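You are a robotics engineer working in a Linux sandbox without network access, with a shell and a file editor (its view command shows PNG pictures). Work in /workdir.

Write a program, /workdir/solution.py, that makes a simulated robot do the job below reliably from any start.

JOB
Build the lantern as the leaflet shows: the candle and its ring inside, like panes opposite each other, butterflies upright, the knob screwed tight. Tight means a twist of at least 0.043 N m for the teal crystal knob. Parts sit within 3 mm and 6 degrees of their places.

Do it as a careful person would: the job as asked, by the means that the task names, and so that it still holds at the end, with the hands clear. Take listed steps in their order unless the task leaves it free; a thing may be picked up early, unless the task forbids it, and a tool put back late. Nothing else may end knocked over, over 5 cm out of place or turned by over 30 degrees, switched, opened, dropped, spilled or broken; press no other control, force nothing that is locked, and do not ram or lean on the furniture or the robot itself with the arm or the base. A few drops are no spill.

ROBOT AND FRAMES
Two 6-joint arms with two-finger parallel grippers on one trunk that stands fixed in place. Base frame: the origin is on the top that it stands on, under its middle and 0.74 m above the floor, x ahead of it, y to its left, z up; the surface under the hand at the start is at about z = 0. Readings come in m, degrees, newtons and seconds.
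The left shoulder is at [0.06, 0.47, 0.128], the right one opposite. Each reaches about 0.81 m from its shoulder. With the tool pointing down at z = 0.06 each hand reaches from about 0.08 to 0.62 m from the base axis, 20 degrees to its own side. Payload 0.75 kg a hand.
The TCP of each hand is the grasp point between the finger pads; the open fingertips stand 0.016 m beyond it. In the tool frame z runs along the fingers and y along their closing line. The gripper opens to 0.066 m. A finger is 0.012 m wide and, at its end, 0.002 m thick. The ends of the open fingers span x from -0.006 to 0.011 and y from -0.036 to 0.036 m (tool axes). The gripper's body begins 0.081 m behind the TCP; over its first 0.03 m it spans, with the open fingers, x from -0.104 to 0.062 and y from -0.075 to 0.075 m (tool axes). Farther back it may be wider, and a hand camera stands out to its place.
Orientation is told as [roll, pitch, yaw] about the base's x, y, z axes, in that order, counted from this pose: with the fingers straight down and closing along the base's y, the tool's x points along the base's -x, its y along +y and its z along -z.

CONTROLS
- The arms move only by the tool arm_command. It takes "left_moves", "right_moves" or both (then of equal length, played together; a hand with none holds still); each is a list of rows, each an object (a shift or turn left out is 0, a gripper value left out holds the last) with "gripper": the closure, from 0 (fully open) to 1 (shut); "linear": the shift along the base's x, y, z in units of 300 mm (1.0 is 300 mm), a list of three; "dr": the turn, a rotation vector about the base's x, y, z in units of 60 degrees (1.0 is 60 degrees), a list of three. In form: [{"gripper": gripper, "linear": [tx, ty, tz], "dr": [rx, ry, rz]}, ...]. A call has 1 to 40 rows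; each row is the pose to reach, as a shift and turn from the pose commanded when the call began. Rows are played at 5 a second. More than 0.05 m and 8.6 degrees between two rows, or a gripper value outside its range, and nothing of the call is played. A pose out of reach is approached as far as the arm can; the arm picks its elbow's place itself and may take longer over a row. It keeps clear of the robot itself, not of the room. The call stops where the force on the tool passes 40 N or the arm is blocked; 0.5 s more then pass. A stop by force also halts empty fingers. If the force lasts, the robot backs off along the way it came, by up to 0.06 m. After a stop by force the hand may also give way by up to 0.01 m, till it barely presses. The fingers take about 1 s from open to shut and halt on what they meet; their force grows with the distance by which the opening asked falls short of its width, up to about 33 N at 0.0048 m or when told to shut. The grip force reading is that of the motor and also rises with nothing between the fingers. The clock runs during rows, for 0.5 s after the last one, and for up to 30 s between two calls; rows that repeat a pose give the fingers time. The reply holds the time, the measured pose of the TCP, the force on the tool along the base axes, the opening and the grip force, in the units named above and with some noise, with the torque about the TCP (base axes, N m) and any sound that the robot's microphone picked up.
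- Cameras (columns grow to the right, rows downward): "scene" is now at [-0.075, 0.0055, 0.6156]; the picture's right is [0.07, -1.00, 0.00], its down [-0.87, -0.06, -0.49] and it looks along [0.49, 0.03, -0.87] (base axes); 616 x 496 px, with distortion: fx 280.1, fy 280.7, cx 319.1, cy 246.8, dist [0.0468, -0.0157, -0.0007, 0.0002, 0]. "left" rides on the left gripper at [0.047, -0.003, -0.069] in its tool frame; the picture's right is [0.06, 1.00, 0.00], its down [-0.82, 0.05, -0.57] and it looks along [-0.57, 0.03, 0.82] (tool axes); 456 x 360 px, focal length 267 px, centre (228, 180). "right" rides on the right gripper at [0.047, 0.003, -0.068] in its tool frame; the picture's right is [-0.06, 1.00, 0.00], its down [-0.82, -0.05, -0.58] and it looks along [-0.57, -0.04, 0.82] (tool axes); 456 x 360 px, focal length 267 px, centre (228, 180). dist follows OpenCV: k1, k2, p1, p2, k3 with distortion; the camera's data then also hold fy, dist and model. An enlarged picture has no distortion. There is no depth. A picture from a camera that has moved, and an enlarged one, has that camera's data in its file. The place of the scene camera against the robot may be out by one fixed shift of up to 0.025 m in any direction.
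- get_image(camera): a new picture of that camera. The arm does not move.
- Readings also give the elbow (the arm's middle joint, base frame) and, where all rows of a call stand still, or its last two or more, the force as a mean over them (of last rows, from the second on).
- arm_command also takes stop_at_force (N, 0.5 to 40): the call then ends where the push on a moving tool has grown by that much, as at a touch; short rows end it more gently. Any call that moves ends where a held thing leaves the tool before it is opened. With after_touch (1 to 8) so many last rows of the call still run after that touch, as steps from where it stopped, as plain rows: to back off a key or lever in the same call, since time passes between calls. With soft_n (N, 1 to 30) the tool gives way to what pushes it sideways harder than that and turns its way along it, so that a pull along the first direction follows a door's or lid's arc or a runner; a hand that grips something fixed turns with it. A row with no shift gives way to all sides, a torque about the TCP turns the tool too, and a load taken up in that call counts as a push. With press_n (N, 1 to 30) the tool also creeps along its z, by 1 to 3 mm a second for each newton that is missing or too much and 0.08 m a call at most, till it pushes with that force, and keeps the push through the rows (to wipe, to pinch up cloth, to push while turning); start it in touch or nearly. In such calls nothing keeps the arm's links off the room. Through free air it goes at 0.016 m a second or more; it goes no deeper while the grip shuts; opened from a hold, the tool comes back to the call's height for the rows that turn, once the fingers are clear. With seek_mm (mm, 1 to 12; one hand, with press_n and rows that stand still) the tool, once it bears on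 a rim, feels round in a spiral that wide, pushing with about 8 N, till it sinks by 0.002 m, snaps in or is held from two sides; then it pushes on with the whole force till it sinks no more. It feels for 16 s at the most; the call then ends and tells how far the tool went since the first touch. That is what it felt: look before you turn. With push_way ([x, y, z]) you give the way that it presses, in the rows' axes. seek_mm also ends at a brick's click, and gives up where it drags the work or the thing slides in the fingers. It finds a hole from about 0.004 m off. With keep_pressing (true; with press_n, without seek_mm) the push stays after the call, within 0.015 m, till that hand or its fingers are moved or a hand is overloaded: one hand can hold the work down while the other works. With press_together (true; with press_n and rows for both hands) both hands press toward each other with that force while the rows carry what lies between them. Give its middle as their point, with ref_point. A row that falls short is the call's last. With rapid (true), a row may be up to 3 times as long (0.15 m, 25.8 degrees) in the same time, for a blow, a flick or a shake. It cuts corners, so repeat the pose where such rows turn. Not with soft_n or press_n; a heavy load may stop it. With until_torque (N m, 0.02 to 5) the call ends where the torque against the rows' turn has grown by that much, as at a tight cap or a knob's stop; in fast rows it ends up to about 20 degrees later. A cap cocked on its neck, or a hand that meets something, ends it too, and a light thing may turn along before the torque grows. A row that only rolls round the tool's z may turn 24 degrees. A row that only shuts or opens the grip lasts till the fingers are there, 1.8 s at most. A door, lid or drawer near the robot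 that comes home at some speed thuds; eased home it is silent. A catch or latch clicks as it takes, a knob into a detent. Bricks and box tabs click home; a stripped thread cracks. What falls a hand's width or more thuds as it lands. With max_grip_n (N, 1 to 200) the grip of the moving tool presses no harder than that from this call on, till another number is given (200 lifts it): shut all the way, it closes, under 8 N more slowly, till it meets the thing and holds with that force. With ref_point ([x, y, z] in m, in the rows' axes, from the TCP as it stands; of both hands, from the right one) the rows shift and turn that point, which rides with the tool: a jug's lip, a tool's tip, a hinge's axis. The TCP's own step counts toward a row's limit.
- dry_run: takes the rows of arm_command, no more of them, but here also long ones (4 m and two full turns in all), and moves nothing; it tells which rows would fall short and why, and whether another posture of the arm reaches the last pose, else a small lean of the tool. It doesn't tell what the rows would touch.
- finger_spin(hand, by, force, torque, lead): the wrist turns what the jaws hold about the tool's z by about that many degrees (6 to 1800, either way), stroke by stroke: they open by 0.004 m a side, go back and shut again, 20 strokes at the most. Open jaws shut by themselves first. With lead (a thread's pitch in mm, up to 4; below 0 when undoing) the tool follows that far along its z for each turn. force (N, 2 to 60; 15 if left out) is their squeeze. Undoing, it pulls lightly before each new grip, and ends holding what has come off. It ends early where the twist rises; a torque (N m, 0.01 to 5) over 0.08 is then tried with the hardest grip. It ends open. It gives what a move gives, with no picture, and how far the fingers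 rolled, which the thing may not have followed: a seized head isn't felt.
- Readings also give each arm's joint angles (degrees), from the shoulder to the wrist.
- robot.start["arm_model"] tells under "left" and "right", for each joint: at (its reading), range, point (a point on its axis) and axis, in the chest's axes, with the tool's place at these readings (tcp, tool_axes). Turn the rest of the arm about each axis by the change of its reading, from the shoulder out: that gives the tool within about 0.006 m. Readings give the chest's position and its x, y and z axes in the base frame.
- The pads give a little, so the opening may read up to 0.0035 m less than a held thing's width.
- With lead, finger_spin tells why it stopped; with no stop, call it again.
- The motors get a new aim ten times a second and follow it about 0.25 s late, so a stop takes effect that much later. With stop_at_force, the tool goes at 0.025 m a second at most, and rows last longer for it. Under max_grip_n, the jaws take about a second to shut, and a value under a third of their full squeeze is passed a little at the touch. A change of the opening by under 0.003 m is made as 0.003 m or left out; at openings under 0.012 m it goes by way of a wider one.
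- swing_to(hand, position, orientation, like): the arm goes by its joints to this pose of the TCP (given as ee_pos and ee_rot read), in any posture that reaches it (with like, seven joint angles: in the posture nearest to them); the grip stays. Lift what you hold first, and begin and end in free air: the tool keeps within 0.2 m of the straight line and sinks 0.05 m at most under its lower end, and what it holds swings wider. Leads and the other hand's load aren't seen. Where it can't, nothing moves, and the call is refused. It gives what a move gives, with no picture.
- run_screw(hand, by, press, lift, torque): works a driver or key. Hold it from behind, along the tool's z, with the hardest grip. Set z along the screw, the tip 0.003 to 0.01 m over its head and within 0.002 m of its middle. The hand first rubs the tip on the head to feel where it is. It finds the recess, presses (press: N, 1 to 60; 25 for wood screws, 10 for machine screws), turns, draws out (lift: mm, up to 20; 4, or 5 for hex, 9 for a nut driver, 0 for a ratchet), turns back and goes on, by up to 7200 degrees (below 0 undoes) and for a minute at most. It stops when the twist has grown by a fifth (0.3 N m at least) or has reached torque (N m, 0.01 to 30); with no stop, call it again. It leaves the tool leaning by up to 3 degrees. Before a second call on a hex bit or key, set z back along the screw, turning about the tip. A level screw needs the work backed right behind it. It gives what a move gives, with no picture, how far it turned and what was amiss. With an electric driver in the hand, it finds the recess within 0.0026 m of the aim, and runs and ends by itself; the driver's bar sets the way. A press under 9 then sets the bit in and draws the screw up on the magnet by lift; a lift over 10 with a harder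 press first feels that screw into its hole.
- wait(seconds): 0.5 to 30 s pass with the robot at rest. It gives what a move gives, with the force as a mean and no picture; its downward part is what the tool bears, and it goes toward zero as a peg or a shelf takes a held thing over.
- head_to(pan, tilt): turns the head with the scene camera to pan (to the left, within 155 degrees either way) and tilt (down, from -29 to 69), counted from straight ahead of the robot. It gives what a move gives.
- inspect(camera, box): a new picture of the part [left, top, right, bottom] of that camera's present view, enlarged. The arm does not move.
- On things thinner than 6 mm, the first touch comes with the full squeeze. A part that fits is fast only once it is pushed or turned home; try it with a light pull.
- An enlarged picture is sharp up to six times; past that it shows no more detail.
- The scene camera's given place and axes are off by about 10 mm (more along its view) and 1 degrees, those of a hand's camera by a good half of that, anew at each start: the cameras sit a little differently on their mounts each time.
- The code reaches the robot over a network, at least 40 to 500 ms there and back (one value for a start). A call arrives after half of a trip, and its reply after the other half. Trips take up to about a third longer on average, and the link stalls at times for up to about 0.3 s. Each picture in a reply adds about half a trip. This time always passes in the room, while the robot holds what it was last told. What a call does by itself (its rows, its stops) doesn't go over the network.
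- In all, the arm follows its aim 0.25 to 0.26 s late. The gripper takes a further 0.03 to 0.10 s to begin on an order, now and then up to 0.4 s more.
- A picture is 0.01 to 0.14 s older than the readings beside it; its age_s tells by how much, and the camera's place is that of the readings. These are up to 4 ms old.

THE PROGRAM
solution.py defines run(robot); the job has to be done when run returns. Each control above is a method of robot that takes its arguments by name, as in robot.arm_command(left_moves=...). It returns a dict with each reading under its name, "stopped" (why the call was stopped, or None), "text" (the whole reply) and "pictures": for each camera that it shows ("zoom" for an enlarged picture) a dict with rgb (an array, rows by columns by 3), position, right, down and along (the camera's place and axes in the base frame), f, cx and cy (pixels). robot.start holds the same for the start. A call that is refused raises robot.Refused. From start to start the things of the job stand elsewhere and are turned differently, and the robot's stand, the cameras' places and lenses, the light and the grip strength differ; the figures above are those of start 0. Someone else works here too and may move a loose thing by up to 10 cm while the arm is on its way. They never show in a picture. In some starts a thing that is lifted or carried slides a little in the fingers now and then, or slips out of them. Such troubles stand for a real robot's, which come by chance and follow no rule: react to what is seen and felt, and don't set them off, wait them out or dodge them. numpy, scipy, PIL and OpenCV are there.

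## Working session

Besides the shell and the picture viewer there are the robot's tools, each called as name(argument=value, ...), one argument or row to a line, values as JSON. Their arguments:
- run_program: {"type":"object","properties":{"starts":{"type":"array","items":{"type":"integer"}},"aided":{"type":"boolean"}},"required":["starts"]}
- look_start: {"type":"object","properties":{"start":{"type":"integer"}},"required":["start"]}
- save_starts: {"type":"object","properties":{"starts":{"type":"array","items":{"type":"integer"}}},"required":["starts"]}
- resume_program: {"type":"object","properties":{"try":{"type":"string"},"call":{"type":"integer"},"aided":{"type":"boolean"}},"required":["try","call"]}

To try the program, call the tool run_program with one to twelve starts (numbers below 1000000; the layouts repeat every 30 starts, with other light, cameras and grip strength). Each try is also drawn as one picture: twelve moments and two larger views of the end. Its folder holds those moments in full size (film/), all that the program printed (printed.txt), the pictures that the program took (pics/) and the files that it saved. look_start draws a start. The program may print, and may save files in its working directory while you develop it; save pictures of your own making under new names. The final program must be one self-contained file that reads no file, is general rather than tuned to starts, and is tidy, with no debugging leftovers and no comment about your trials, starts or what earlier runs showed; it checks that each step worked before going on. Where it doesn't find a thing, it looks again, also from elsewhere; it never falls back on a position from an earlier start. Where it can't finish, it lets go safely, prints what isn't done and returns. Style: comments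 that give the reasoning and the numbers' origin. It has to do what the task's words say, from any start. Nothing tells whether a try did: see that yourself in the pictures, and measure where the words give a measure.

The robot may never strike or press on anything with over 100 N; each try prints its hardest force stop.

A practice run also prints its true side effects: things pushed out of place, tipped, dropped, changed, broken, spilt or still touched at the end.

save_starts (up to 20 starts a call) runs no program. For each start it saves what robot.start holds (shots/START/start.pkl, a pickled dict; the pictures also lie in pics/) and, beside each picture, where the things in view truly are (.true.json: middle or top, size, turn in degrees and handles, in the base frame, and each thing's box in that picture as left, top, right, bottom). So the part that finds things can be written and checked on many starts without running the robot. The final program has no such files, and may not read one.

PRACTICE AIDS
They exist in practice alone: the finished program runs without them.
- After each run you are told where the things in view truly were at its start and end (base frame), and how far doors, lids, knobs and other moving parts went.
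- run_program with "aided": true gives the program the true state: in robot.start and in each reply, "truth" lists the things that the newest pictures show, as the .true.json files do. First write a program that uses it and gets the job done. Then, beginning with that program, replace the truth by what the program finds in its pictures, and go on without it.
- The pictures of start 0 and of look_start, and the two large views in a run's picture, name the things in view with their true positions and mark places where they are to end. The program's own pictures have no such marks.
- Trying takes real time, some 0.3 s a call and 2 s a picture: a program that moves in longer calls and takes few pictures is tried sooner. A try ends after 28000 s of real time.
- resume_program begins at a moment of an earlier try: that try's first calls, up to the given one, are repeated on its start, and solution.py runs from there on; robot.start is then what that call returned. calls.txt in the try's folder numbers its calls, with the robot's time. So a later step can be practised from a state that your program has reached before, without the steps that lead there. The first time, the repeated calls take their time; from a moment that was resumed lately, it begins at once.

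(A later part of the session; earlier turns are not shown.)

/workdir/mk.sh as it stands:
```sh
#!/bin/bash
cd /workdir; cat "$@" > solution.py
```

View /workdir/runs/046_start198/film.png

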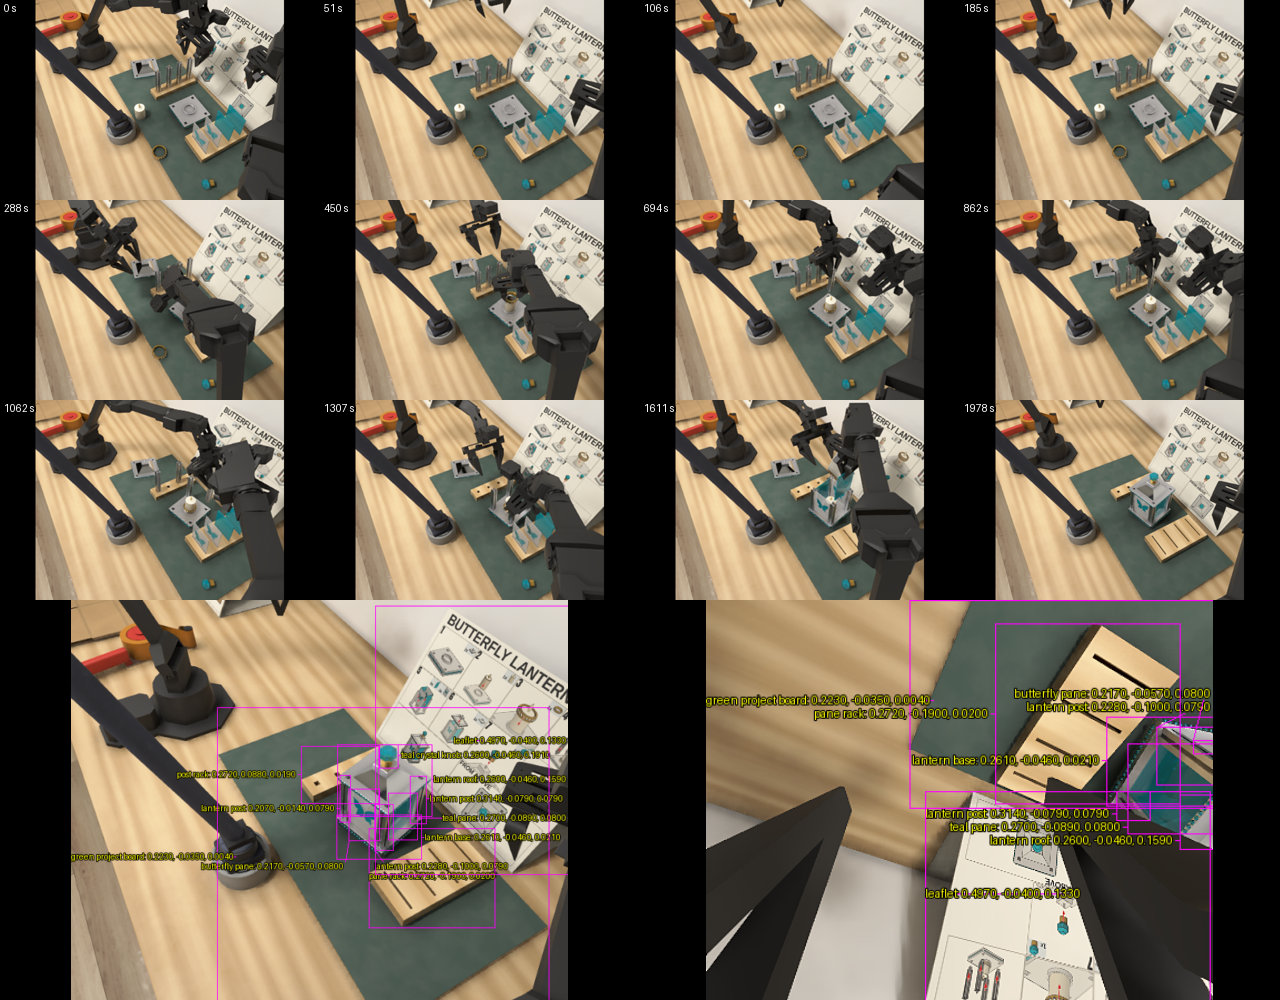

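```bash
cd /workdir && cat src/d_arm.py
```

```text
# ----------------------------------------------------------------------------------------- arms

# Links, from robot.start["arm_model"]. The elbow sits 59.55 mm ahead of the upper arm's axis.
UPPER_ARM, UPPER_BEND = np.hypot(0.05955, 0.3), np.arctan2(0.05955, 0.3)
FOREARM, WRIST_TO_TCP = 0.3, 0.1998
# Waist, shoulder, elbow, forearm roll, wrist pitch, wrist roll. Narrower than the joints' ranges: a
# stretched arm reads nearly the 40 N that stop a call, one folded by 153 degrees is halted by its own
# foot, and a straight wrist is a singularity.
LOWEST = np.array([-110, -45, 38, -150, 14, -170]) * DEG
HIGHEST = np.array([110, 66, 149, 150, 122, 170]) * DEG
FULLY_OPEN = 66 * MM
# The joints' stiffness in N m a radian, as usual for this make of arm; it gives the 0.56 N/mm measured at the tool.
STIFFNESS = np.array([43, 265, 227, 10, 37, 10])

# The hand in tool axes (mm), from pictures of one hand by the other. All but the fingers, which
# have to work close to things, are drawn 5 mm too large.
FINGERS = {side: hull(*(oblong(width, thickness, z, y=side * (inside + thickness / 2))
                        for width, thickness, z, inside in ((12, 2, 16, 0), (58, 24, -25, 1),
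                                                            (50, 29, -42, 2), (46, 27, -80, 3))), spacing=6 * MM)
           for side in (1, -1)}
HAND = [block(68, 160, -108, -75, x=-1), block(40, 30, -99, -65, x=47), block(90, 58, -143, -87, x=-78),
        block(70, 50, -135, -100, x=-11), rod(90, -230, -125, sides=8, spacing=15 * MM)]
FOREARM_LINK = rod(70, -30, 330, sides=6, spacing=20 * MM)

# How wrong the readings may be, as spreads: six joint offsets, the sag of shoulder and elbow under
# their load, the pose of the arm's foot and that of the camera on the hand.
ERROR_SPREAD = np.r_[[1.5 * DEG] * 6, [2 * DEG] * 2, [7 * MM] * 3, [0.7 * DEG] * 3, [5 * MM] * 3, [0.5 * DEG] * 3]


def weight_on(joints):
    """The arm's weight about the shoulder and the elbow, in kg m, by rough link masses."""
    _, shoulder, elbow, roll, pitch, _ = joints
    slope = shoulder + elbow
    hand = np.sin(slope) * np.cos(pitch) + np.cos(slope) * np.sin(pitch) * np.cos(roll)
    about_elbow = 1.3 * FOREARM * np.sin(slope) + 0.08 * hand
    return np.array([about_elbow + 2.2 * UPPER_ARM * np.sin(shoulder + UPPER_BEND), about_elbow])


class Arm:
    """One arm with its gripper and camera. Poses going in and out are true ones, not readings."""

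    def __init__(self, robot, side, readings):
        self.robot, self.side, self.readings = robot, side, readings
        self.sign = 1 if side == 'left' else -1
        self.shoulder = shift(0.06, 0.47 * self.sign, 0.128)
        self.rest = shift(0.27, 0.34 * self.sign, 0.28) @ pointing(-30 * DEG * self.sign, 0)
        self.commanded = self.read_pose()
        picture = readings['pictures'][side]
        self.mount = inverse(self.commanded) @ read_camera(picture)
        self.focal_length, self.picture_size = picture['f'], np.array(picture['rgb'].shape[1::-1])
        self.errors = np.zeros(len(ERROR_SPREAD))
        self.learnt_lag = np.zeros((2, 6))  # for each joint, when rising and when falling
        self.other = None  # the other arm
        self.span = 0.0  # the width of what the fingers last went round
        self.load = None  # the thing in the hand
        self.in_hand = None  # its pose in tool axes

    def reading(self, name):
        return self.readings[f'{self.side}_{name}']

    def read_pose(self):
        pose = shift(*self.reading('ee_pos'))
        pose[:3, :3] = Rotation.from_euler('xyz', self.reading('ee_rot'), degrees=True).as_matrix()
        return pose @ pointing(0, 0)

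    def elbow_at(self, joints):
        return self.shoulder @ turn(Z, joints[0]) @ turn(Y, joints[1]) @ shift(0.05955, 0, 0.3) @ turn(Y, joints[2])

    def forward(self, joints):
        """The tool's pose on a flawless arm."""
        return (self.elbow_at(joints) @ shift(z=FOREARM) @ turn(Z, joints[3]) @ turn(Y, joints[4])
                @ turn(Z, joints[5]) @ shift(z=WRIST_TO_TCP))

    def backward(self, pose):
        """The joints of a flawless arm, elbow up; a pose out of reach gives a straight arm."""
        x, y, z = apply(pose, (0, 0, -WRIST_TO_TCP)) - self.shoulder[:3, 3]
        cosine = (x * x + y * y + z * z - UPPER_ARM ** 2 - FOREARM ** 2) / (2 * UPPER_ARM * FOREARM)
        bend = np.arccos(np.clip(cosine, -1, 1))
        waist, elbow = np.arctan2(y, x), bend + UPPER_BEND
        shoulder = (np.arctan2(np.hypot(x, y), z) - UPPER_BEND
                    - np.arctan2(FOREARM * np.sin(bend), UPPER_ARM + FOREARM * np.cos(bend)))
        wrist = turn(Y, -shoulder - elbow) @ turn(Z, -waist) @ pose
        return np.array([waist, shoulder, elbow, np.arctan2(wrist[Y, Z], wrist[X, Z]),
                         np.arccos(np.clip(wrist[Z, Z], -1, 1)), np.arctan2(wrist[Z, Y], -wrist[Z, X])])

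    @property
    def joints(self):
        """The joint readings, worked back from the tool's pose, which is read more finely."""
        return self.backward(self.read_pose())

    def misreading(self, joints):
        return self.errors[:6] + np.r_[0, self.errors[6:8] * weight_on(joints), 0, 0, 0]

    def tool_at(self, joints):
        foot = self.shoulder @ motion(self.errors[8:14]) @ inverse(self.shoulder)
        return foot @ self.forward(joints + self.misreading(joints))

    def joints_for(self, tool):
        true = self.backward(self.shoulder @ inverse(self.shoulder @ motion(self.errors[8:14])) @ tool)
        return true - self.misreading(true - self.misreading(true))

    @property
    def tool(self):
        return self.tool_at(self.joints)

    @property
    def held(self):
        """The pose of the load."""
        return self.tool @ self.in_hand

    def camera_on(self, tool):
        return tool @ self.mount @ motion(self.errors[14:])

    @staticmethod
    def allows(joints, grace=0.0):
        """Within limits, and not leaning out to the wall, which it meets 130 mm beside its shoulder."""
        leans_out = -0.3 * np.sin(joints[1]) * abs(np.sin(joints[0]))
        return bool(((joints > LOWEST - grace) & (joints < HIGHEST + grace)).all()
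                    and leans_out < 90 * MM + 0.1 * grace)

    def reaches(self, tool):
        return self.allows(self.joints_for(tool))

    def bearing(self, point):
        """The yaw at which the arm faces a point."""
        return np.arctan2(point[Y] - self.shoulder[Y, 3], point[X] - self.shoulder[X, 3])

    def eased(self, tool):
        """The pose itself or, if it is a little out of reach, leaning by as little as brings it within."""
        pivot = shift(*tool[:3, 3]) @ turn(Z, self.bearing(tool[:3, 3]))
        leaning = (pivot @ turn(Y, -lean * DEG) @ inverse(pivot) @ tool for lean in range(10))
        return next((pose for pose in leaning if self.allows(self.joints_for(pose), -6 * DEG)), tool)

    def solids(self, joints=None, opening=None, loaded=False):
        """Fingers, hand and forearm in that posture (or as they are), with the load if asked."""
        joints = self.joints if joints is None else joints
        opening = self.reading('opening') if opening is None else opening
        tool = self.tool_at(joints)
        solids = [finger.at(tool @ shift(y=side * opening / 2)) for side, finger in FINGERS.items()]
        solids += [solid.at(tool) for solid in HAND] + [FOREARM_LINK.at(self.elbow_at(joints))]
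        # A load may have slid down in the fingers by 3 cm unnoticed.
        return solids + [solid for slid in (0, -30 * MM) if loaded and self.load
                         for solid in self.load.shape.at(raised(tool @ self.in_hand, slid))]

    def settle(self):
        """Rows count from the commanded pose, which no reading tells; a swing on the spot makes it known."""
        self.commanded = self.read_pose()
        with contextlib.suppress(self.robot.Refused):
            self.readings.update(self.robot.swing_to(hand=self.side, position=self.reading('ee_pos'),
                                                     orientation=self.reading('ee_rot'),
                                                     like=self.reading('joint angles')))

    def play(self, poses, opening=None, **options):
        """Commands these poses in turn. Returns why the arm stopped short, or None."""
        rows = []
        for pose in poses:
            rows += straight(rows[-1] if rows else self.commanded, pose, 48 * MM, 8.4 * DEG)
        # Twenty rows turn by less than half a circle, so their rotation vectors stay unambiguous.
        for first in range(0, len(rows), 20):
            steps = [difference(self.commanded, pose) for pose in rows[first:first + 20]]
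            grip = {} if opening is None else {'gripper': float(np.clip(1 - opening / FULLY_OPEN, 0, 1))}
            moves = [dict(linear=(step[:3] / 0.3).tolist(), dr=(step[3:] / (60 * DEG)).tolist(), **grip)
                     for step in steps]
            reply = self.robot.arm_command(**{f'{self.side}_moves': moves}, **options)
            self.commanded = rows[first:first + 20][-1]
            self.readings.update(reply)
            if reply['stopped'] or 'out of reach' in reply['text']:
                # Either one changes the commanded poses by centimetres, a stop those of both arms.
                self.settle()
                self.other.settle()
                return reply['stopped'] or 'fell short of its aim'
        return None

    def move(self, poses, opening=None, **options):
        stopped = self.play(poses, opening, **options)
        if stopped:
            raise Trouble(f'the {self.side} arm {stopped}')

    def lag(self, joints, way):
        """How far each joint comes to rest above its command, having moved that way (1 up, -1 down).

        Friction holds a joint short of its command. At the shoulder it cancels the arm's weight on
        the way forward and adds to it on the way back, by as much as 20 mm at the tool.
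        """
        rising = np.array([-0.22, 0, -0.25, -0.3, -0.4, -0.3]) * DEG
        falling = np.array([0.22, 0.9 + 2.2 * weight_on(joints)[0], 0.9, 0.3, 0.4, 0.3]) * DEG
        return (1 + way) / 2 * (rising + self.learnt_lag[0]) + (1 - way) / 2 * (falling + self.learnt_lag[1])

    def follow(self, postures, free=True, opening=None):
        """Moves through these joint readings. A move that ends in free air refines the lags."""
        ways = np.clip(np.diff([self.joints, *postures], axis=0) / (0.08 * DEG), -1, 1)
        poses = [self.forward(joints - self.lag(joints, way)) for joints, way in zip(postures, ways)]
        self.move(poses + poses[-1:] * 3, opening)  # the arm creeps on for another 0.6 s
        if free:
            miss = np.clip(self.joints - postures[-1], -0.8 * DEG, 0.8 * DEG)
            self.learnt_lag += 0.6 * miss * np.clip([1 + ways[-1], 1 - ways[-1]], 0, 1)
            self.learnt_lag = np.clip(self.learnt_lag, -1.5 * DEG, 1.5 * DEG)

    def line(self, goal, pace=20 * MM, **options):
        """Moves the tool straight to a pose, by `pace` in each row."""
        postures = [self.joints_for(tool) for tool in straight(self.tool, goal, pace)]
        if not all(self.allows(joints, 8 * DEG) for joints in postures):
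            raise Trouble(f'the {self.side} arm cannot go there in a straight line')
        self.follow(postures, **options)

    def line_up(self, goal, back, within, tip=np.eye(4)):
        """Comes up to 4 mm short of a goal from the side `back`, until a tip (in tool axes) is in line.

        Only a run-up from the same side leaves the joints' friction as it will be for the rest of
        the way. Tells whether the tool got there; what holds it back must not be learnt as lag.
        """
        learnt, held_back = self.learnt_lag.copy(), 0
        for attempt in range(10):
            for short in (10 * MM, 4 * MM):
                self.line(shift(*(short * back)) @ goal, 10 * MM)
            miss = difference(goal @ tip, self.tool @ tip)[:3]
            if miss @ back > 7 * MM:
                held_back += 1
            elif np.linalg.norm(np.cross(miss, back)) < within * 1.17 ** attempt:
                return True
            if held_back == 3:
                break
        self.learnt_lag = learnt
        return False

    def nudge(self, way):
        """A short step onward; it leaves the joints' friction as it is, and so keeps the line best."""
        step = self.joints_for(shift(*way) @ self.tool) - self.joints_for(self.tool)
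        self.move([self.forward(self.backward(self.commanded) + step)] * 4)

    def press(self, force):
        """Pushes straight down for a moment. Merely aiming lower would also push sideways, by two fifths."""
        aim, joints = self.commanded, self.backward(self.commanded)
        levers = np.array([self.forward(joints + nudge)[Z, 3] - aim[Z, 3] for nudge in 1e-4 * np.eye(6)]) / 1e-4
        self.move([self.forward(joints - force * levers / STIFFNESS)] * 4 + [aim] * 2)

    def grip(self, opening, force=200):
        """Opens or shuts the fingers, and returns the opening they came to."""
        if self.play([self.commanded], opening, max_grip_n=force):
            self.move([self.commanded], opening, max_grip_n=force)  # a stop has halted the fingers too
        return self.reading('opening')

    def roll(self, angle, pitch=0.0, **options):
        """Rolls the hand clockwise about the fingers' axis, advancing by `pitch` in a turn."""
        steps = np.linspace(0, angle, int(abs(angle) / (8 * DEG)) + 2)[1:]
        return self.play([self.commanded @ turn(Z, step) @ shift(z=pitch * step / (2 * np.pi)) for step in steps],
                         **options)

    def twist(self, angle, pitch):
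        """Follows a thread. Returns the angle turned, and whether it ended at a firm stop.

        The stop is set at nearly twice the 0.043 N m that count as tight. At about the same twist
        the pads ride over the knob's corners, which is told as the knob leaving the tool.
        """
        before = self.joints[5]
        stopped = self.roll(angle, pitch, until_torque=0.08)
        if stopped and 'torque' not in stopped and 'left the tool' not in stopped:
            raise Trouble(f'the {self.side} arm {stopped}')
        return self.joints[5] - before, bool(stopped)

    def photograph(self, points=None):
        """A picture, enlarged as far as still shows the points."""
        camera, size = self.camera_on(self.tool), self.picture_size
        if points is not None:
            local = apply(inverse(camera), points)
            pixels = np.clip(size / 2 + self.focal_length * local[:, :2] / np.maximum(local[:, 2:], 10 * MM), 0, size)
            half = size / 2 * max(*np.ptp(pixels, axis=0) / size, 0.2)
            if half[X] < 0.48 * size[X]:
                middle = np.clip((pixels.min(0) + pixels.max(0)) / 2, half, size - half)
                box = np.clip([middle - half, middle + half], 0, size).ravel().tolist()
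                return self.robot.inspect(camera=self.side, box=box)['pictures']['zoom']
        return self.robot.get_image(camera=self.side)['pictures'][self.side]
```

```bash
cd /workdir && cat dev/mont.py && python - <<'E'
import cv2,numpy as np
fs='242 244 263 266 269 289 295 299 313 316 327 330 348 351 354 377'.split()
ims=[cv2.imread(f'runs/046_start198/pics/{f}_zoom.png') for f in fs]
ims=[cv2.putText(cv2.resize(i,(400,316)),f,(5,20),0,.7,(0,0,255),2) for i,f in zip(ims,fs)]
cv2.imwrite('view/m198.png',np.vstack([np.hstack(ims[k:k+4]) for k in range(0,16,4)]))
E
./mk.sh src/[a-i]_*.py dev/dbg.py dev/hooks.py
```

```text
import sys,cv2,numpy as np
def montage(ims,cols,out,labels=None,scale=1):
    h=max(i.shape[0] for i in ims); w=max(i.shape[1] for i in ims)
    rows=(len(ims)+cols-1)//cols
    M=np.zeros((rows*h,cols*w,3),np.uint8)
    for k,i in enumerate(ims):
        r,c=divmod(k,cols); M[r*h:r*h+i.shape[0],c*w:c*w+i.shape[1]]=i
        if labels: cv2.putText(M,str(labels[k]),(c*w+4,r*h+18),0,0.6,(0,255,255),2)
    if scale!=1: M=cv2.resize(M,None,fx=scale,fy=scale,interpolation=cv2.INTER_AREA if scale<1 else cv2.INTER_CUBIC)
    cv2.imwrite(out,M)
if __name__=='__main__':
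    out=sys.argv[1]; cols=int(sys.argv[2]); sc=float(sys.argv[3]); fs=sys.argv[4:]
    montage([cv2.imread(f) for f in fs],cols,out,['/'.join(f.replace('/pics','').split('/')[-2:])[-22:-4] for f in fs],sc)
```

View /workdir/view/m198.png

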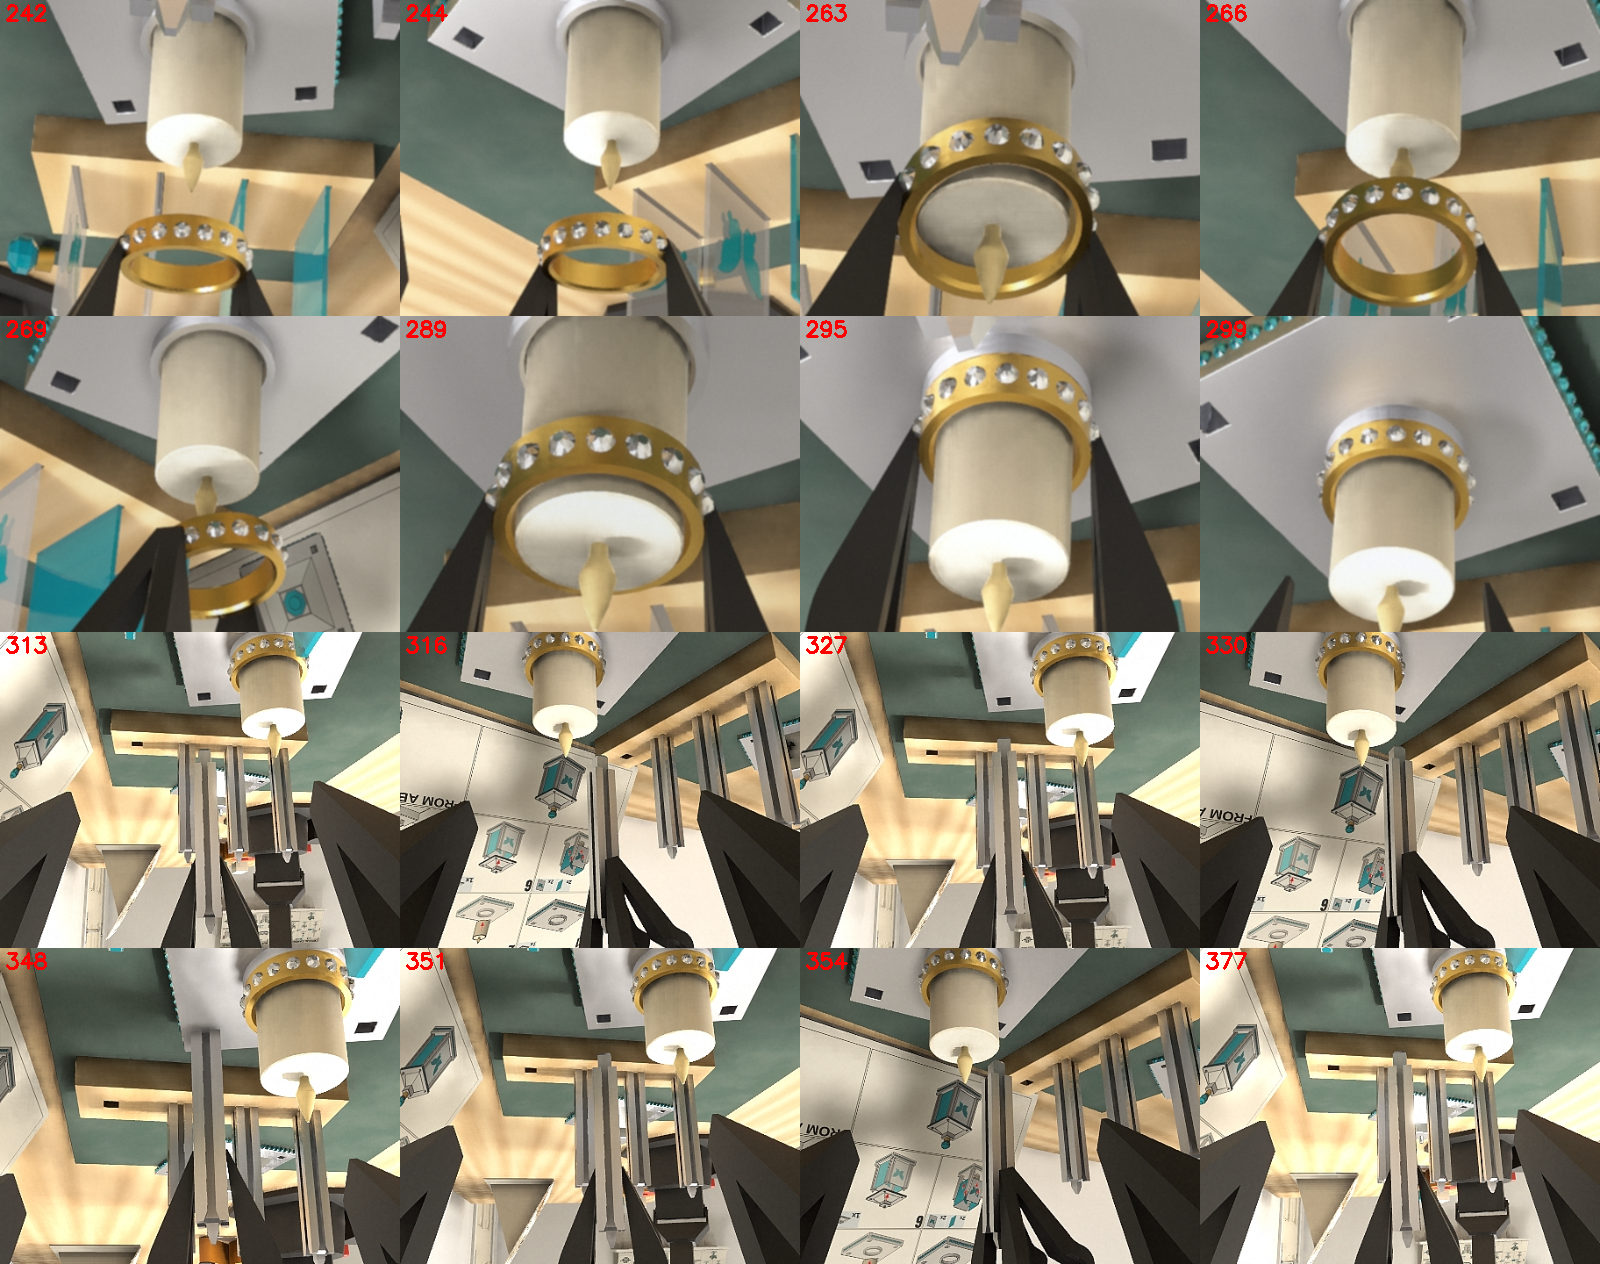

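run_program(
  starts=[198,154,240,241,242,243,246,248,249,250,253,255],
  aided=true,
)

```text
start 198: the program ran to its end; ended at 1420 s after 734 calls; force stops 0; side effects: none; picture: runs/047_start198/film.png
truly, at the start (base frame, m): lantern base middle [0.257, -0.05, 0.021], turned 179.0 degrees; cream votive candle middle [0.09, 0.029, 0.045], turned 95.0 degrees; gold candle ring middle [0.077, -0.14, 0.014], turned 58.0 degrees; lantern post middle [0.201, 0.09, 0.082], turned -90.0 degrees; butterfly pane middle [0.199, -0.19, 0.066], turned -90.0 degrees; lantern post middle [0.249, 0.09, 0.082], turned -90.0 degrees; teal pane middle [0.295, -0.19, 0.066], turned -90.0 degrees; lantern post middle [0.297, 0.09, 0.082], turned -90.0 degrees; butterfly pane middle [0.247, -0.19, 0.066], turned -90.0 degrees; lantern post middle [0.345, 0.09, 0.082], turned -90.0 degrees; teal pane middle [0.343, -0.19, 0.066], turned -90.0 degrees; lantern roof middle [0.226, 0.257, 0.033], turned -107.0 degrees; teal crystal knob middle [0.152, -0.307, 0.022], turned -18.0 degrees; post rack middle [0.273, 0.09, 0.019], turned -90.0 degrees; green project board middle [0.223, -0.035, 0.004], turned -90.0 degrees; leaflet middle [0.497, -0.04, 0.133], turned -89.0 degrees
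truly, at the end (base frame, m): lantern base middle [0.26, -0.047, 0.021], turned -166.0 degrees; lantern post middle [0.228, -0.101, 0.079], turned -77.0 degrees; butterfly pane middle [0.217, -0.058, 0.08], turned -76.0 degrees; lantern post middle [0.314, -0.079, 0.079], turned -167.0 degrees; lantern post middle [0.207, -0.015, 0.079], turned -166.0 degrees; lantern post middle [0.292, 0.007, 0.079], turned -165.0 degrees; teal pane middle [0.27, -0.09, 0.08], turned -165.0 degrees; lantern roof middle [0.26, -0.047, 0.159], turned -76.0 degrees; teal crystal knob middle [0.26, -0.047, 0.191], turned -75.0 degrees; pane rack middle [0.272, -0.19, 0.02], turned -90.0 degrees; post rack middle [0.272, 0.091, 0.019], turned -90.0 degrees; green project board middle [0.223, -0.035, 0.004], turned -90.0 degrees; leaflet middle [0.497, -0.04, 0.133], turned -89.0 degrees
The lantern is built and its knob is tight.

start 154: the program ran to its end; ended at 1444 s after 624 calls; force stops 0; side effects: none; picture: runs/047_start154/film.png
truly, at the start (base frame, m): lantern base middle [0.287, -0.057, 0.021], turned -168.0 degrees; cream votive candle middle [0.001, 0.1, 0.037], turned 22.0 degrees; gold candle ring middle [0.104, -0.048, 0.014], turned -153.0 degrees; lantern post middle [0.201, 0.09, 0.082], turned -90.0 degrees; butterfly pane middle [0.199, -0.19, 0.066], turned -90.0 degrees; lantern post middle [0.249, 0.09, 0.082], turned -90.0 degrees; teal pane middle [0.295, -0.19, 0.066], turned -90.0 degrees; lantern post middle [0.297, 0.09, 0.082], turned -90.0 degrees; butterfly pane middle [0.247, -0.19, 0.066], turned -90.0 degrees; lantern post middle [0.345, 0.09, 0.082], turned -90.0 degrees; teal pane middle [0.343, -0.19,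 0.066], turned -90.0 degrees; lantern roof middle [0.347, 0.27, 0.033], turned -128.0 degrees; teal crystal knob middle [0.231, -0.325, 0.022], turned -87.0 degrees; leaflet middle [0.49, -0.035, 0.133], turned -90.0 degrees; post rack middle [0.273, 0.09, 0.019], turned -90.0 degrees; green project board middle [0.223, -0.035, 0.004], turned -90.0 degrees
truly, at the end (base frame, m): lantern base middle [0.262, -0.037, 0.021], turned -165.0 degrees; cream votive candle middle [0.261, -0.037, 0.064], turned 134.0 degrees; gold candle ring middle [0.261, -0.036, 0.04], turned 159.0 degrees; lantern post middle [0.23, -0.091, 0.079], turned -165.0 degrees; butterfly pane middle [0.219, -0.048, 0.08], turned -75.0 degrees; lantern post middle [0.208, -0.005, 0.079], turned -165.0 degrees; teal pane middle [0.25, 0.006, 0.08], turned -165.0 degrees; lantern post middle [0.293, 0.017, 0.079], turned -165.0 degrees; lantern post middle [0.315, -0.068, 0.079], turned -74.0 degrees; teal pane middle [0.273, -0.079, 0.08], turned -165.0 degrees; lantern roof middle [0.261, -0.037, 0.159], turned -165.0 degrees; teal crystal knob middle [0.261, -0.037, 0.191], turned -74.0 degrees; pane rack middle [0.273, -0.19, 0.02], turned -90.0 degrees; post rack middle [0.27, 0.086, 0.019], turned -88.0 degrees; green project board middle [0.223, -0.035, 0.004], turned -90.0 degrees; leaflet middle [0.49, -0.035, 0.133], turned -90.0 degrees
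The lantern is built and its knob is tight.

start 240: the program ran to its end; ended at 1328 s after 687 calls; force stops 0; side effects: none; picture: runs/047_start240/film.png
truly, at the start (base frame, m): lantern base middle [0.418, -0.017, 0.021], turned 2.0 degrees; cream votive candle middle [0.205, 0.137, 0.045], turned -117.0 degrees; gold candle ring middle [0.165, -0.215, 0.014], turned 45.0 degrees; lantern post middle [0.301, 0.09, 0.082], turned -90.0 degrees; butterfly pane middle [0.299, -0.19, 0.066], turned -90.0 degrees; lantern post middle [0.349, 0.09, 0.082], turned -90.0 degrees; teal pane middle [0.395, -0.19, 0.066], turned -90.0 degrees; lantern post middle [0.397, 0.09, 0.082], turned -90.0 degrees; butterfly pane middle [0.347, -0.19, 0.066], turned -90.0 degrees; lantern post middle [0.445, 0.09, 0.082], turned -90.0 degrees; teal pane middle [0.443, -0.19, 0.066], turned -90.0 degrees; lantern roof middle [0.365, 0.233, 0.033], turned -126.0 degrees; teal crystal knob middle [0.338, -0.324, 0.022], turned -18.0 degrees; post rack middle [0.373, 0.09, 0.019], turned -90.0 degrees; pane rack middle [0.373, -0.19, 0.02], turned -90.0 degrees; green project board middle [0.323, -0.035, 0.004], turned -90.0 degrees
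truly, at the end (base frame, m): lantern base middle [0.272, -0.039, 0.021], turned -75.0 degrees; cream votive candle middle [0.272, -0.039, 0.064], turned -161.0 degrees; lantern post middle [0.24, -0.092, 0.079], turned -76.0 degrees; butterfly pane middle [0.26, 0.004, 0.08], turned -165.0 degrees; lantern post middle [0.325, -0.07, 0.079], turned -166.0 degrees; lantern post middle [0.303, 0.015, 0.079], turned -166.0 degrees; butterfly pane middle [0.283, -0.082, 0.08], turned -165.0 degrees; lantern post middle [0.218, -0.007, 0.079], turned -165.0 degrees; teal pane middle [0.229, -0.05, 0.08], turned -75.0 degrees; lantern roof middle [0.271, -0.039, 0.159], turned -165.0 degrees; teal crystal knob middle [0.271, -0.039, 0.191], turned -74.0 degrees; pane rack middle [0.372, -0.19, 0.02], turned -90.0 degrees; post rack middle [0.372, 0.09, 0.019], turned -90.0 degrees; green project board middle [0.322, -0.035, 0.004], turned -90.0 degrees
The lantern is built and its knob is tight.

start 241: the program ran to its end; ended at 1494 s after 657 calls; force stops 0; side effects: none; picture: runs/047_start241/film.png
truly, at the start (base frame, m): lantern base middle [0.247, -0.047, 0.021], turned -43.0 degrees; cream votive candle middle [0.096, 0.1, 0.045], turned -79.0 degrees; gold candle ring middle [0.102, -0.108, 0.014], turned 4.0 degrees; lantern post middle [0.201, 0.09, 0.082], turned -90.0 degrees; butterfly pane middle [0.199, -0.19, 0.066], turned -90.0 degrees; lantern post middle [0.249, 0.09, 0.082], turned -90.0 degrees; teal pane middle [0.295, -0.19, 0.066], turned -90.0 degrees; lantern post middle [0.297, 0.09, 0.082], turned -90.0 degrees; butterfly pane middle [0.247, -0.19, 0.066], turned -90.0 degrees; lantern post middle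 [0.345, 0.09, 0.082], turned -90.0 degrees; teal pane middle [0.343, -0.19, 0.066], turned -90.0 degrees; lantern roof middle [0.247, 0.281, 0.033], turned -23.0 degrees; teal crystal knob middle [0.223, -0.278, 0.022], turned -45.0 degrees; leaflet middle [0.49, -0.035, 0.133], turned -90.0 degrees; pane rack middle [0.273, -0.19, 0.02], turned -90.0 degrees; post rack middle [0.273, 0.09, 0.019], turned -90.0 degrees
truly, at the end (base frame, m): lantern base middle [0.26, -0.043, 0.021], turned 15.0 degrees; lantern post middle [0.206, -0.011, 0.079], turned -166.0 degrees; butterfly pane middle [0.217, -0.055, 0.08], turned -76.0 degrees; teal pane middle [0.249, 0.0, 0.08], turned -166.0 degrees; lantern post middle [0.292, 0.01, 0.079], turned -166.0 degrees; lantern post middle [0.228, -0.097, 0.079], turned -166.0 degrees; teal pane middle [0.27, -0.086, 0.08], turned -166.0 degrees; lantern roof middle [0.26, -0.043, 0.159], turned 15.0 degrees; teal crystal knob middle [0.26, -0.043, 0.191], turned -75.0 degrees; pane rack middle [0.272, -0.191, 0.02], turned -89.0 degrees; post rack middle [0.273, 0.091, 0.019], turned -90.0 degrees; green project board middle [0.223, -0.035, 0.004], turned -90.0 degrees; leaflet middle [0.49, -0.035, 0.133], turned -90.0 degrees
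The lantern is built and its knob is tight.

start 242: the program ran to its end; ended at 1317 s after 626 calls; force stops 0; side effects: none; picture: runs/047_start242/film.png
truly, at the start (base frame, m): lantern base middle [0.245, -0.033, 0.021], turned 150.0 degrees; cream votive candle middle [0.077, 0.131, 0.045], turned -152.0 degrees; gold candle ring middle [0.108, -0.21, 0.014], turned 157.0 degrees; lantern post middle [0.201, 0.09, 0.082], turned -90.0 degrees; butterfly pane middle [0.199, -0.19, 0.066], turned -90.0 degrees; lantern post middle [0.249, 0.09, 0.082], turned -90.0 degrees; teal pane middle [0.295, -0.19, 0.066], turned -90.0 degrees; lantern post middle [0.297, 0.09, 0.082], turned -90.0 degrees; butterfly pane middle [0.247, -0.19, 0.066], turned -90.0 degrees; lantern post middle [0.345, 0.09, 0.082], turned -90.0 degrees; teal pane middle [0.343, -0.19, 0.066], turned -90.0 degrees; lantern roof middle [0.211, 0.247, 0.033], turned 102.0 degrees; teal crystal knob middle [0.265, -0.287, 0.022], turned -62.0 degrees; leaflet middle [0.49, -0.035, 0.133], turned -90.0 degrees; post rack middle [0.273, 0.09, 0.019], turned -90.0 degrees; green project board middle [0.223, -0.035, 0.004], turned -90.0 degrees
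truly, at the end (base frame, m): lantern base middle [0.269, -0.038, 0.021], turned -166.0 degrees; lantern post middle [0.215, -0.006, 0.079], turned -76.0 degrees; butterfly pane middle [0.226, -0.049, 0.08], turned -76.0 degrees; teal pane middle [0.257, 0.005, 0.08], turned -166.0 degrees; lantern post middle [0.236, -0.092, 0.079], turned -76.0 degrees; lantern post middle [0.3, 0.015, 0.079], turned -166.0 degrees; teal pane middle [0.279, -0.081, 0.08], turned -166.0 degrees; lantern roof middle [0.268, -0.038, 0.159], turned 14.0 degrees; teal crystal knob middle [0.268, -0.038, 0.191], turned -76.0 degrees; pane rack middle [0.272, -0.191, 0.02], turned -90.0 degrees; post rack middle [0.272, 0.091, 0.019], turned -90.0 degrees; green project board middle [0.223, -0.035, 0.004], turned -90.0 degrees; leaflet middle [0.49, -0.035, 0.133], turned -90.0 degrees
The lantern is built and its knob is tight.

start 243: the program ran to its end; ended at 1466 s after 694 calls; force stops 0; side effects: none; picture: runs/047_start243/film.png
truly, at the start (base frame, m): lantern base middle [0.253, -0.034, 0.021], turned -92.0 degrees; cream votive candle middle [0.165, 0.183, 0.045], turned 66.0 degrees; gold candle ring middle [0.101, -0.055, 0.014], turned 170.0 degrees; lantern post middle [0.201, 0.09, 0.082], turned -90.0 degrees; butterfly pane middle [0.199, -0.19, 0.066], turned -90.0 degrees; lantern post middle [0.249, 0.09, 0.082], turned -90.0 degrees; teal pane middle [0.295, -0.19, 0.066], turned -90.0 degrees; lantern post middle [0.297, 0.09, 0.082], turned -90.0 degrees; butterfly pane middle [0.247, -0.19, 0.066], turned -90.0 degrees; lantern post middle [0.345, 0.09, 0.082], turned -90.0 degrees; teal pane middle [0.343, -0.19, 0.066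], turned -90.0 degrees; lantern roof middle [0.273, 0.207, 0.033], turned -90.0 degrees; teal crystal knob middle [0.079, -0.261, 0.022], turned 75.0 degrees; leaflet middle [0.497, -0.023, 0.133], turned -90.0 degrees; post rack middle [0.273, 0.09, 0.019], turned -90.0 degrees; pane rack middle [0.273, -0.19, 0.02], turned -90.0 degrees
truly, at the end (base frame, m): lantern base middle [0.271, -0.042, 0.021], turned -75.0 degrees; cream votive candle middle [0.272, -0.042, 0.064], turned 118.0 degrees; lantern post middle [0.217, -0.011, 0.079], turned -75.0 degrees; butterfly pane middle [0.228, -0.054, 0.08], turned -75.0 degrees; teal pane middle [0.259, 0.001, 0.08], turned -165.0 degrees; lantern post middle [0.24, -0.096, 0.079], turned -77.0 degrees; lantern post middle [0.303, 0.012, 0.079], turned -165.0 degrees; teal pane middle [0.282, -0.085, 0.08], turned -166.0 degrees; lantern roof middle [0.271, -0.043, 0.159], turned -75.0 degrees; teal crystal knob middle [0.271, -0.043, 0.191], turned -74.0 degrees; pane rack middle [0.272, -0.191, 0.02], turned -90.0 degrees; post rack middle [0.273, 0.091, 0.019], turned -90.0 degrees; green project board middle [0.223, -0.035, 0.004], turned -90.0 degrees; leaflet middle [0.497, -0.023, 0.133], turned -90.0 degrees
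Trying again, as there is no free way for the right arm.
The lantern is built and its knob is tight.

start 246: the program ran to its end; ended at 1388 s after 695 calls; force stops 0; side effects: none; picture: runs/047_start246/film.png
truly, at the start (base frame, m): lantern base middle [0.301, -0.018, 0.021], turned -96.0 degrees; cream votive candle middle [0.143, 0.113, 0.045], turned -9.0 degrees; gold candle ring middle [0.145, -0.045, 0.014], turned -23.0 degrees; lantern post middle [0.201, 0.09, 0.082], turned -90.0 degrees; butterfly pane middle [0.199, -0.19, 0.066], turned -90.0 degrees; lantern post middle [0.249, 0.09, 0.082], turned -90.0 degrees; teal pane middle [0.295, -0.19, 0.066], turned -90.0 degrees; lantern post middle [0.297, 0.09, 0.082], turned -90.0 degrees; butterfly pane middle [0.247, -0.19, 0.066], turned -90.0 degrees; lantern post middle [0.345, 0.09, 0.082], turned -90.0 degrees; teal pane middle [0.343, -0.19, 0.066], turned -90.0 degrees; lantern roof middle [0.262, 0.301, 0.032], turned 165.0 degrees; teal crystal knob middle [0.144, -0.26, 0.022], turned -130.0 degrees; post rack middle [0.273, 0.09, 0.019], turned -90.0 degrees; pane rack middle [0.273, -0.19, 0.02], turned -90.0 degrees; leaflet middle [0.499, 0.067, 0.133], turned -90.0 degrees
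truly, at the end (base frame, m): lantern base middle [0.269, -0.041, 0.021], turned -76.0 degrees; lantern post middle [0.216, -0.009, 0.079], turned -75.0 degrees; butterfly pane middle [0.226, -0.052, 0.08], turned -76.0 degrees; lantern post middle [0.322, -0.073, 0.079], turned -167.0 degrees; teal pane middle [0.258, 0.002, 0.08], turned -166.0 degrees; lantern post middle [0.237, -0.094, 0.079], turned -77.0 degrees; lantern post middle [0.301, 0.013, 0.079], turned -166.0 degrees; teal pane middle [0.279, -0.084, 0.08], turned -166.0 degrees; lantern roof middle [0.269, -0.041, 0.159], turned -166.0 degrees; teal crystal knob middle [0.269, -0.041, 0.191], turned -76.0 degrees; pane rack middle [0.273, -0.19, 0.02], turned -90.0 degrees; post rack middle [0.271, 0.092, 0.019], turned -90.0 degrees; leaflet middle [0.499, 0.067, 0.133], turned -90.0 degrees; green project board middle [0.223, -0.035, 0.004], turned -90.0 degrees
Trying again, as the candle is not where it should be.
The lantern is built and its knob is tight.

start 248: the program ran to its end; ended at 1549 s after 772 calls; force stops 0; side effects: none; picture: runs/047_start248/film.png
truly, at the start (base frame, m): lantern base middle [0.314, -0.042, 0.021], turned 136.0 degrees; cream votive candle middle [0.093, 0.05, 0.037], turned -55.0 degrees; gold candle ring middle [0.153, -0.194, 0.014], turned -153.0 degrees; lantern post middle [0.251, 0.09, 0.082], turned -90.0 degrees; butterfly pane middle [0.249, -0.19, 0.066], turned -90.0 degrees; lantern post middle [0.299, 0.09, 0.082], turned -90.0 degrees; teal pane middle [0.345, -0.19, 0.066], turned -90.0 degrees; lantern post middle [0.347, 0.09, 0.082], turned -90.0 degrees; butterfly pane middle [0.297, -0.19, 0.066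], turned -90.0 degrees; lantern post middle [0.395, 0.09, 0.082], turned -90.0 degrees; teal pane middle [0.393, -0.19, 0.066], turned -90.0 degrees; lantern roof middle [0.348, 0.272, 0.033], turned 36.0 degrees; teal crystal knob middle [0.262, -0.304, 0.022], turned -104.0 degrees; post rack middle [0.323, 0.09, 0.019], turned -90.0 degrees; leaflet middle [0.54, -0.035, 0.133], turned -90.0 degrees; green project board middle [0.273, -0.035, 0.004], turned -90.0 degrees
truly, at the end (base frame, m): lantern base middle [0.266, -0.043, 0.021], turned -173.0 degrees; cream votive candle middle [0.266, -0.043, 0.064], turned 59.0 degrees; lantern post middle [0.227, -0.092, 0.079], turned -83.0 degrees; butterfly pane middle [0.221, -0.049, 0.08], turned -83.0 degrees; lantern post middle [0.217, -0.005, 0.079], turned -173.0 degrees; teal pane middle [0.26, 0.001, 0.08], turned -173.0 degrees; lantern post middle [0.304, 0.006, 0.079], turned -173.0 degrees; lantern post middle [0.315, -0.081, 0.079], turned -84.0 degrees; teal pane middle [0.27, -0.087, 0.08], turned -173.0 degrees; lantern roof middle [0.265, -0.043, 0.159], turned 7.0 degrees; teal crystal knob middle [0.265, -0.043, 0.191], turned -39.0 degrees; pane rack middle [0.323, -0.19, 0.02], turned -90.0 degrees; post rack middle [0.32, 0.092, 0.019], turned -90.0 degrees; green project board middle [0.273, -0.035, 0.004], turned -90.0 degrees; leaflet middle [0.54, -0.035, 0.133], turned -90.0 degrees
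The lantern is built and its knob is tight.

start 249: the program ran to its end; ended at 1342 s after 636 calls; force stops 0; side effects: none; picture: runs/047_start249/film.png
truly, at the start (base frame, m): lantern base middle [0.286, -0.029, 0.021], turned 22.0 degrees; cream votive candle middle [0.119, 0.192, 0.045], turned 54.0 degrees; gold candle ring middle [0.124, -0.189, 0.014], turned -80.0 degrees; lantern post middle [0.201, 0.09, 0.082], turned -90.0 degrees; butterfly pane middle [0.199, -0.19, 0.066], turned -90.0 degrees; lantern post middle [0.249, 0.09, 0.082], turned -90.0 degrees; teal pane middle [0.295, -0.19, 0.066], turned -90.0 degrees; lantern post middle [0.297, 0.09, 0.082], turned -90.0 degrees; butterfly pane middle [0.247, -0.19, 0.066], turned -90.0 degrees; lantern post middle [0.345, 0.09, 0.082], turned -90.0 degrees; teal pane middle [0.343, -0.19, 0.066], turned -90.0 degrees; lantern roof middle [0.273, 0.207, 0.033], turned -90.0 degrees; teal crystal knob middle [0.256, -0.327, 0.022], turned -49.0 degrees; post rack middle [0.273, 0.09, 0.019], turned -90.0 degrees; leaflet middle [0.49, -0.035, 0.133], turned -90.0 degrees; green project board middle [0.223, -0.035, 0.004], turned -90.0 degrees
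truly, at the end (base frame, m): lantern base middle [0.263, -0.037, 0.021], turned 98.0 degrees; lantern post middle [0.212, 0.0, 0.079], turned -82.0 degrees; butterfly pane middle [0.218, -0.044, 0.08], turned -82.0 degrees; teal pane middle [0.256, 0.007, 0.08], turned -172.0 degrees; lantern post middle [0.225, -0.087, 0.079], turned -82.0 degrees; lantern post middle [0.3, 0.013, 0.079], turned -172.0 degrees; teal pane middle [0.268, -0.081, 0.08], turned -172.0 degrees; lantern roof middle [0.262, -0.037, 0.159], turned -82.0 degrees; teal crystal knob middle [0.262, -0.037, 0.191], turned -36.0 degrees; pane rack middle [0.272, -0.191, 0.02], turned -90.0 degrees; post rack middle [0.273, 0.091, 0.019], turned -90.0 degrees; green project board middle [0.223, -0.035, 0.004], turned -90.0 degrees; leaflet middle [0.49, -0.035, 0.133], turned -90.0 degrees
The lantern is built and its knob is tight.

start 250: the program ran to its end; ended at 1303 s after 633 calls; force stops 0; side effects: none; picture: runs/047_start250/film.png
truly, at the start (base frame, m): lantern base middle [0.311, -0.04, 0.021], turned 178.0 degrees; cream votive candle middle [0.11, 0.149, 0.019], turned 92.0 degrees; gold candle ring middle [0.223, -0.216, 0.014], turned 165.0 degrees; lantern post middle [0.301, 0.09, 0.082], turned -90.0 degrees; butterfly pane middle [0.299, -0.19, 0.066], turned -90.0 degrees; lantern post middle [0.349, 0.09, 0.082], turned -90.0 degrees; teal pane middle [0.395, -0.19, 0.066], turned -90.0 degrees; lantern post middle [0.397, 0.09, 0.082], turned -90.0 degrees; butterfly pane middle [0.347, -0.19, 0.066], turned -90.0 degrees; lantern post middle [0.445, 0.09, 0.082], turned -90.0 degrees; teal pane middle [0.443, -0.19, 0.066], turned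 -90.0 degrees; lantern roof middle [0.375, 0.277, 0.033], turned 73.0 degrees; teal crystal knob middle [0.337, -0.317, 0.022], turned 130.0 degrees; post rack middle [0.373, 0.09, 0.019], turned -90.0 degrees; green project board middle [0.323, -0.035, 0.004], turned -90.0 degrees; pane rack middle [0.373, -0.19, 0.02], turned -90.0 degrees
truly, at the end (base frame, m): lantern base middle [0.268, -0.041, 0.021], turned -164.0 degrees; lantern post middle [0.322, -0.072, 0.079], turned -75.0 degrees; butterfly pane middle [0.225, -0.053, 0.08], turned -74.0 degrees; lantern post middle [0.298, 0.013, 0.079], turned -164.0 degrees; teal pane middle [0.255, 0.001, 0.08], turned -164.0 degrees; lantern post middle [0.213, -0.011, 0.079], turned -164.0 degrees; butterfly pane middle [0.31, -0.029, 0.08], turned -74.0 degrees; lantern post middle [0.237, -0.096, 0.079], turned -75.0 degrees; teal pane middle [0.279, -0.084, 0.08], turned -164.0 degrees; lantern roof middle [0.268, -0.041, 0.159], turned 106.0 degrees; teal crystal knob middle [0.268, -0.041, 0.191], turned -74.0 degrees; pane rack middle [0.372, -0.19, 0.02], turned -90.0 degrees; post rack middle [0.371, 0.092, 0.019], turned -90.0 degrees; green project board middle [0.323, -0.035, 0.004], turned -90.0 degrees
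The lantern is built and its knob is tight.

start 253: the program ran to its end; ended at 1506 s after 751 calls; force stops 0; side effects: none; picture: runs/047_start253/film.png
truly, at the start (base frame, m): lantern base middle [0.46, -0.112, 0.021], turned -98.0 degrees; cream votive candle middle [0.104, -0.02, 0.037], turned 94.0 degrees; gold candle ring middle [0.223, -0.288, 0.014], turned 98.0 degrees; lantern post middle [0.351, 0.04, 0.082], turned -90.0 degrees; butterfly pane middle [0.349, -0.24, 0.066], turned -90.0 degrees; lantern post middle [0.399, 0.04, 0.082], turned -90.0 degrees; teal pane middle [0.445, -0.24, 0.066], turned -90.0 degrees; lantern post middle [0.447, 0.04, 0.082], turned -90.0 degrees; butterfly pane middle [0.397, -0.24, 0.066], turned -90.0 degrees; lantern post middle [0.495, 0.04, 0.082], turned -90.0 degrees; teal pane middle [0.493, -0.24, 0.066], turned -90.0 degrees; lantern roof middle [0.39, 0.246, 0.032], turned 67.0 degrees; teal crystal knob middle [0.394, -0.396, 0.022], turned 65.0 degrees; post rack middle [0.423, 0.04, 0.019], turned -90.0 degrees; green project board middle [0.373, -0.085, 0.004], turned -90.0 degrees; pane rack middle [0.423, -0.24, 0.02], turned -90.0 degrees
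truly, at the end (base frame, m): lantern base middle [0.305, -0.084, 0.021], turned 9.0 degrees; lantern post middle [0.342, -0.034, 0.079], turned -172.0 degrees; butterfly pane middle [0.261, -0.091, 0.08], turned -81.0 degrees; lantern post middle [0.355, -0.121, 0.079], turned -172.0 degrees; teal pane middle [0.298, -0.04, 0.08], turned -171.0 degrees; lantern post middle [0.255, -0.047, 0.079], turned -171.0 degrees; lantern post middle [0.268, -0.134, 0.079], turned -171.0 degrees; lantern roof middle [0.305, -0.084, 0.159], turned -81.0 degrees; teal crystal knob middle [0.305, -0.084, 0.191], turned -81.0 degrees; pane rack middle [0.421, -0.24, 0.02], turned -90.0 degrees; green project board middle [0.372, -0.085, 0.004], turned -90.0 degrees; post rack middle [0.422, 0.041, 0.019], turned -90.0 degrees
The lantern is built and its knob is tight.

start 255: the program ran to its end; ended at 1342 s after 639 calls; force stops 0; side effects: none; picture: runs/047_start255/film.png
truly, at the start (base frame, m): lantern base middle [0.272, -0.053, 0.021], turned 110.0 degrees; cream votive candle middle [0.13, 0.184, 0.045], turned 24.0 degrees; gold candle ring middle [0.119, -0.089, 0.014], turned 142.0 degrees; lantern post middle [0.201, 0.09, 0.082], turned -90.0 degrees; butterfly pane middle [0.199, -0.19, 0.066], turned -90.0 degrees; lantern post middle [0.249, 0.09, 0.082], turned -90.0 degrees; teal pane middle [0.295, -0.19, 0.066], turned -90.0 degrees; lantern post middle [0.297, 0.09, 0.082], turned -90.0 degrees; butterfly pane middle [0.247, -0.19, 0.066], turned -90.0 degrees; lantern post middle [0.345, 0.09, 0.082], turned -90.0 degrees; teal pane middle [0.343, -0.19, 0.066], turned -90.0 degrees; lantern roof middle [0.28, 0.266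, 0.033], turned 73.0 degrees; teal crystal knob middle [0.266, -0.315, 0.022], turned 40.0 degrees; post rack middle [0.273, 0.09, 0.019], turned -90.0 degrees; green project board middle [0.223, -0.035, 0.004], turned -90.0 degrees; leaflet middle [0.495, -0.028, 0.133], turned -90.0 degrees
truly, at the end (base frame, m): lantern base middle [0.262, -0.041, 0.021], turned 105.0 degrees; lantern post middle [0.208, -0.01, 0.079], turned -75.0 degrees; teal pane middle [0.25, 0.002, 0.08], turned -165.0 degrees; lantern post middle [0.23, -0.095, 0.079], turned -75.0 degrees; butterfly pane middle [0.218, -0.052, 0.08], turned -75.0 degrees; lantern post middle [0.293, 0.013, 0.079], turned -165.0 degrees; teal pane middle [0.272, -0.084, 0.08], turned -165.0 degrees; lantern roof middle [0.261, -0.041, 0.159], turned 15.0 degrees; teal crystal knob middle [0.261, -0.041, 0.191], turned -120.0 degrees; pane rack middle [0.272, -0.19, 0.02], turned -90.0 degrees; post rack middle [0.272, 0.09, 0.019], turned -89.0 degrees; green project board middle [0.223, -0.035, 0.004], turned -90.0 degrees; leaflet middle [0.495, -0.028, 0.133], turned -90.0 degrees
The lantern is built and its knob is tight.
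```

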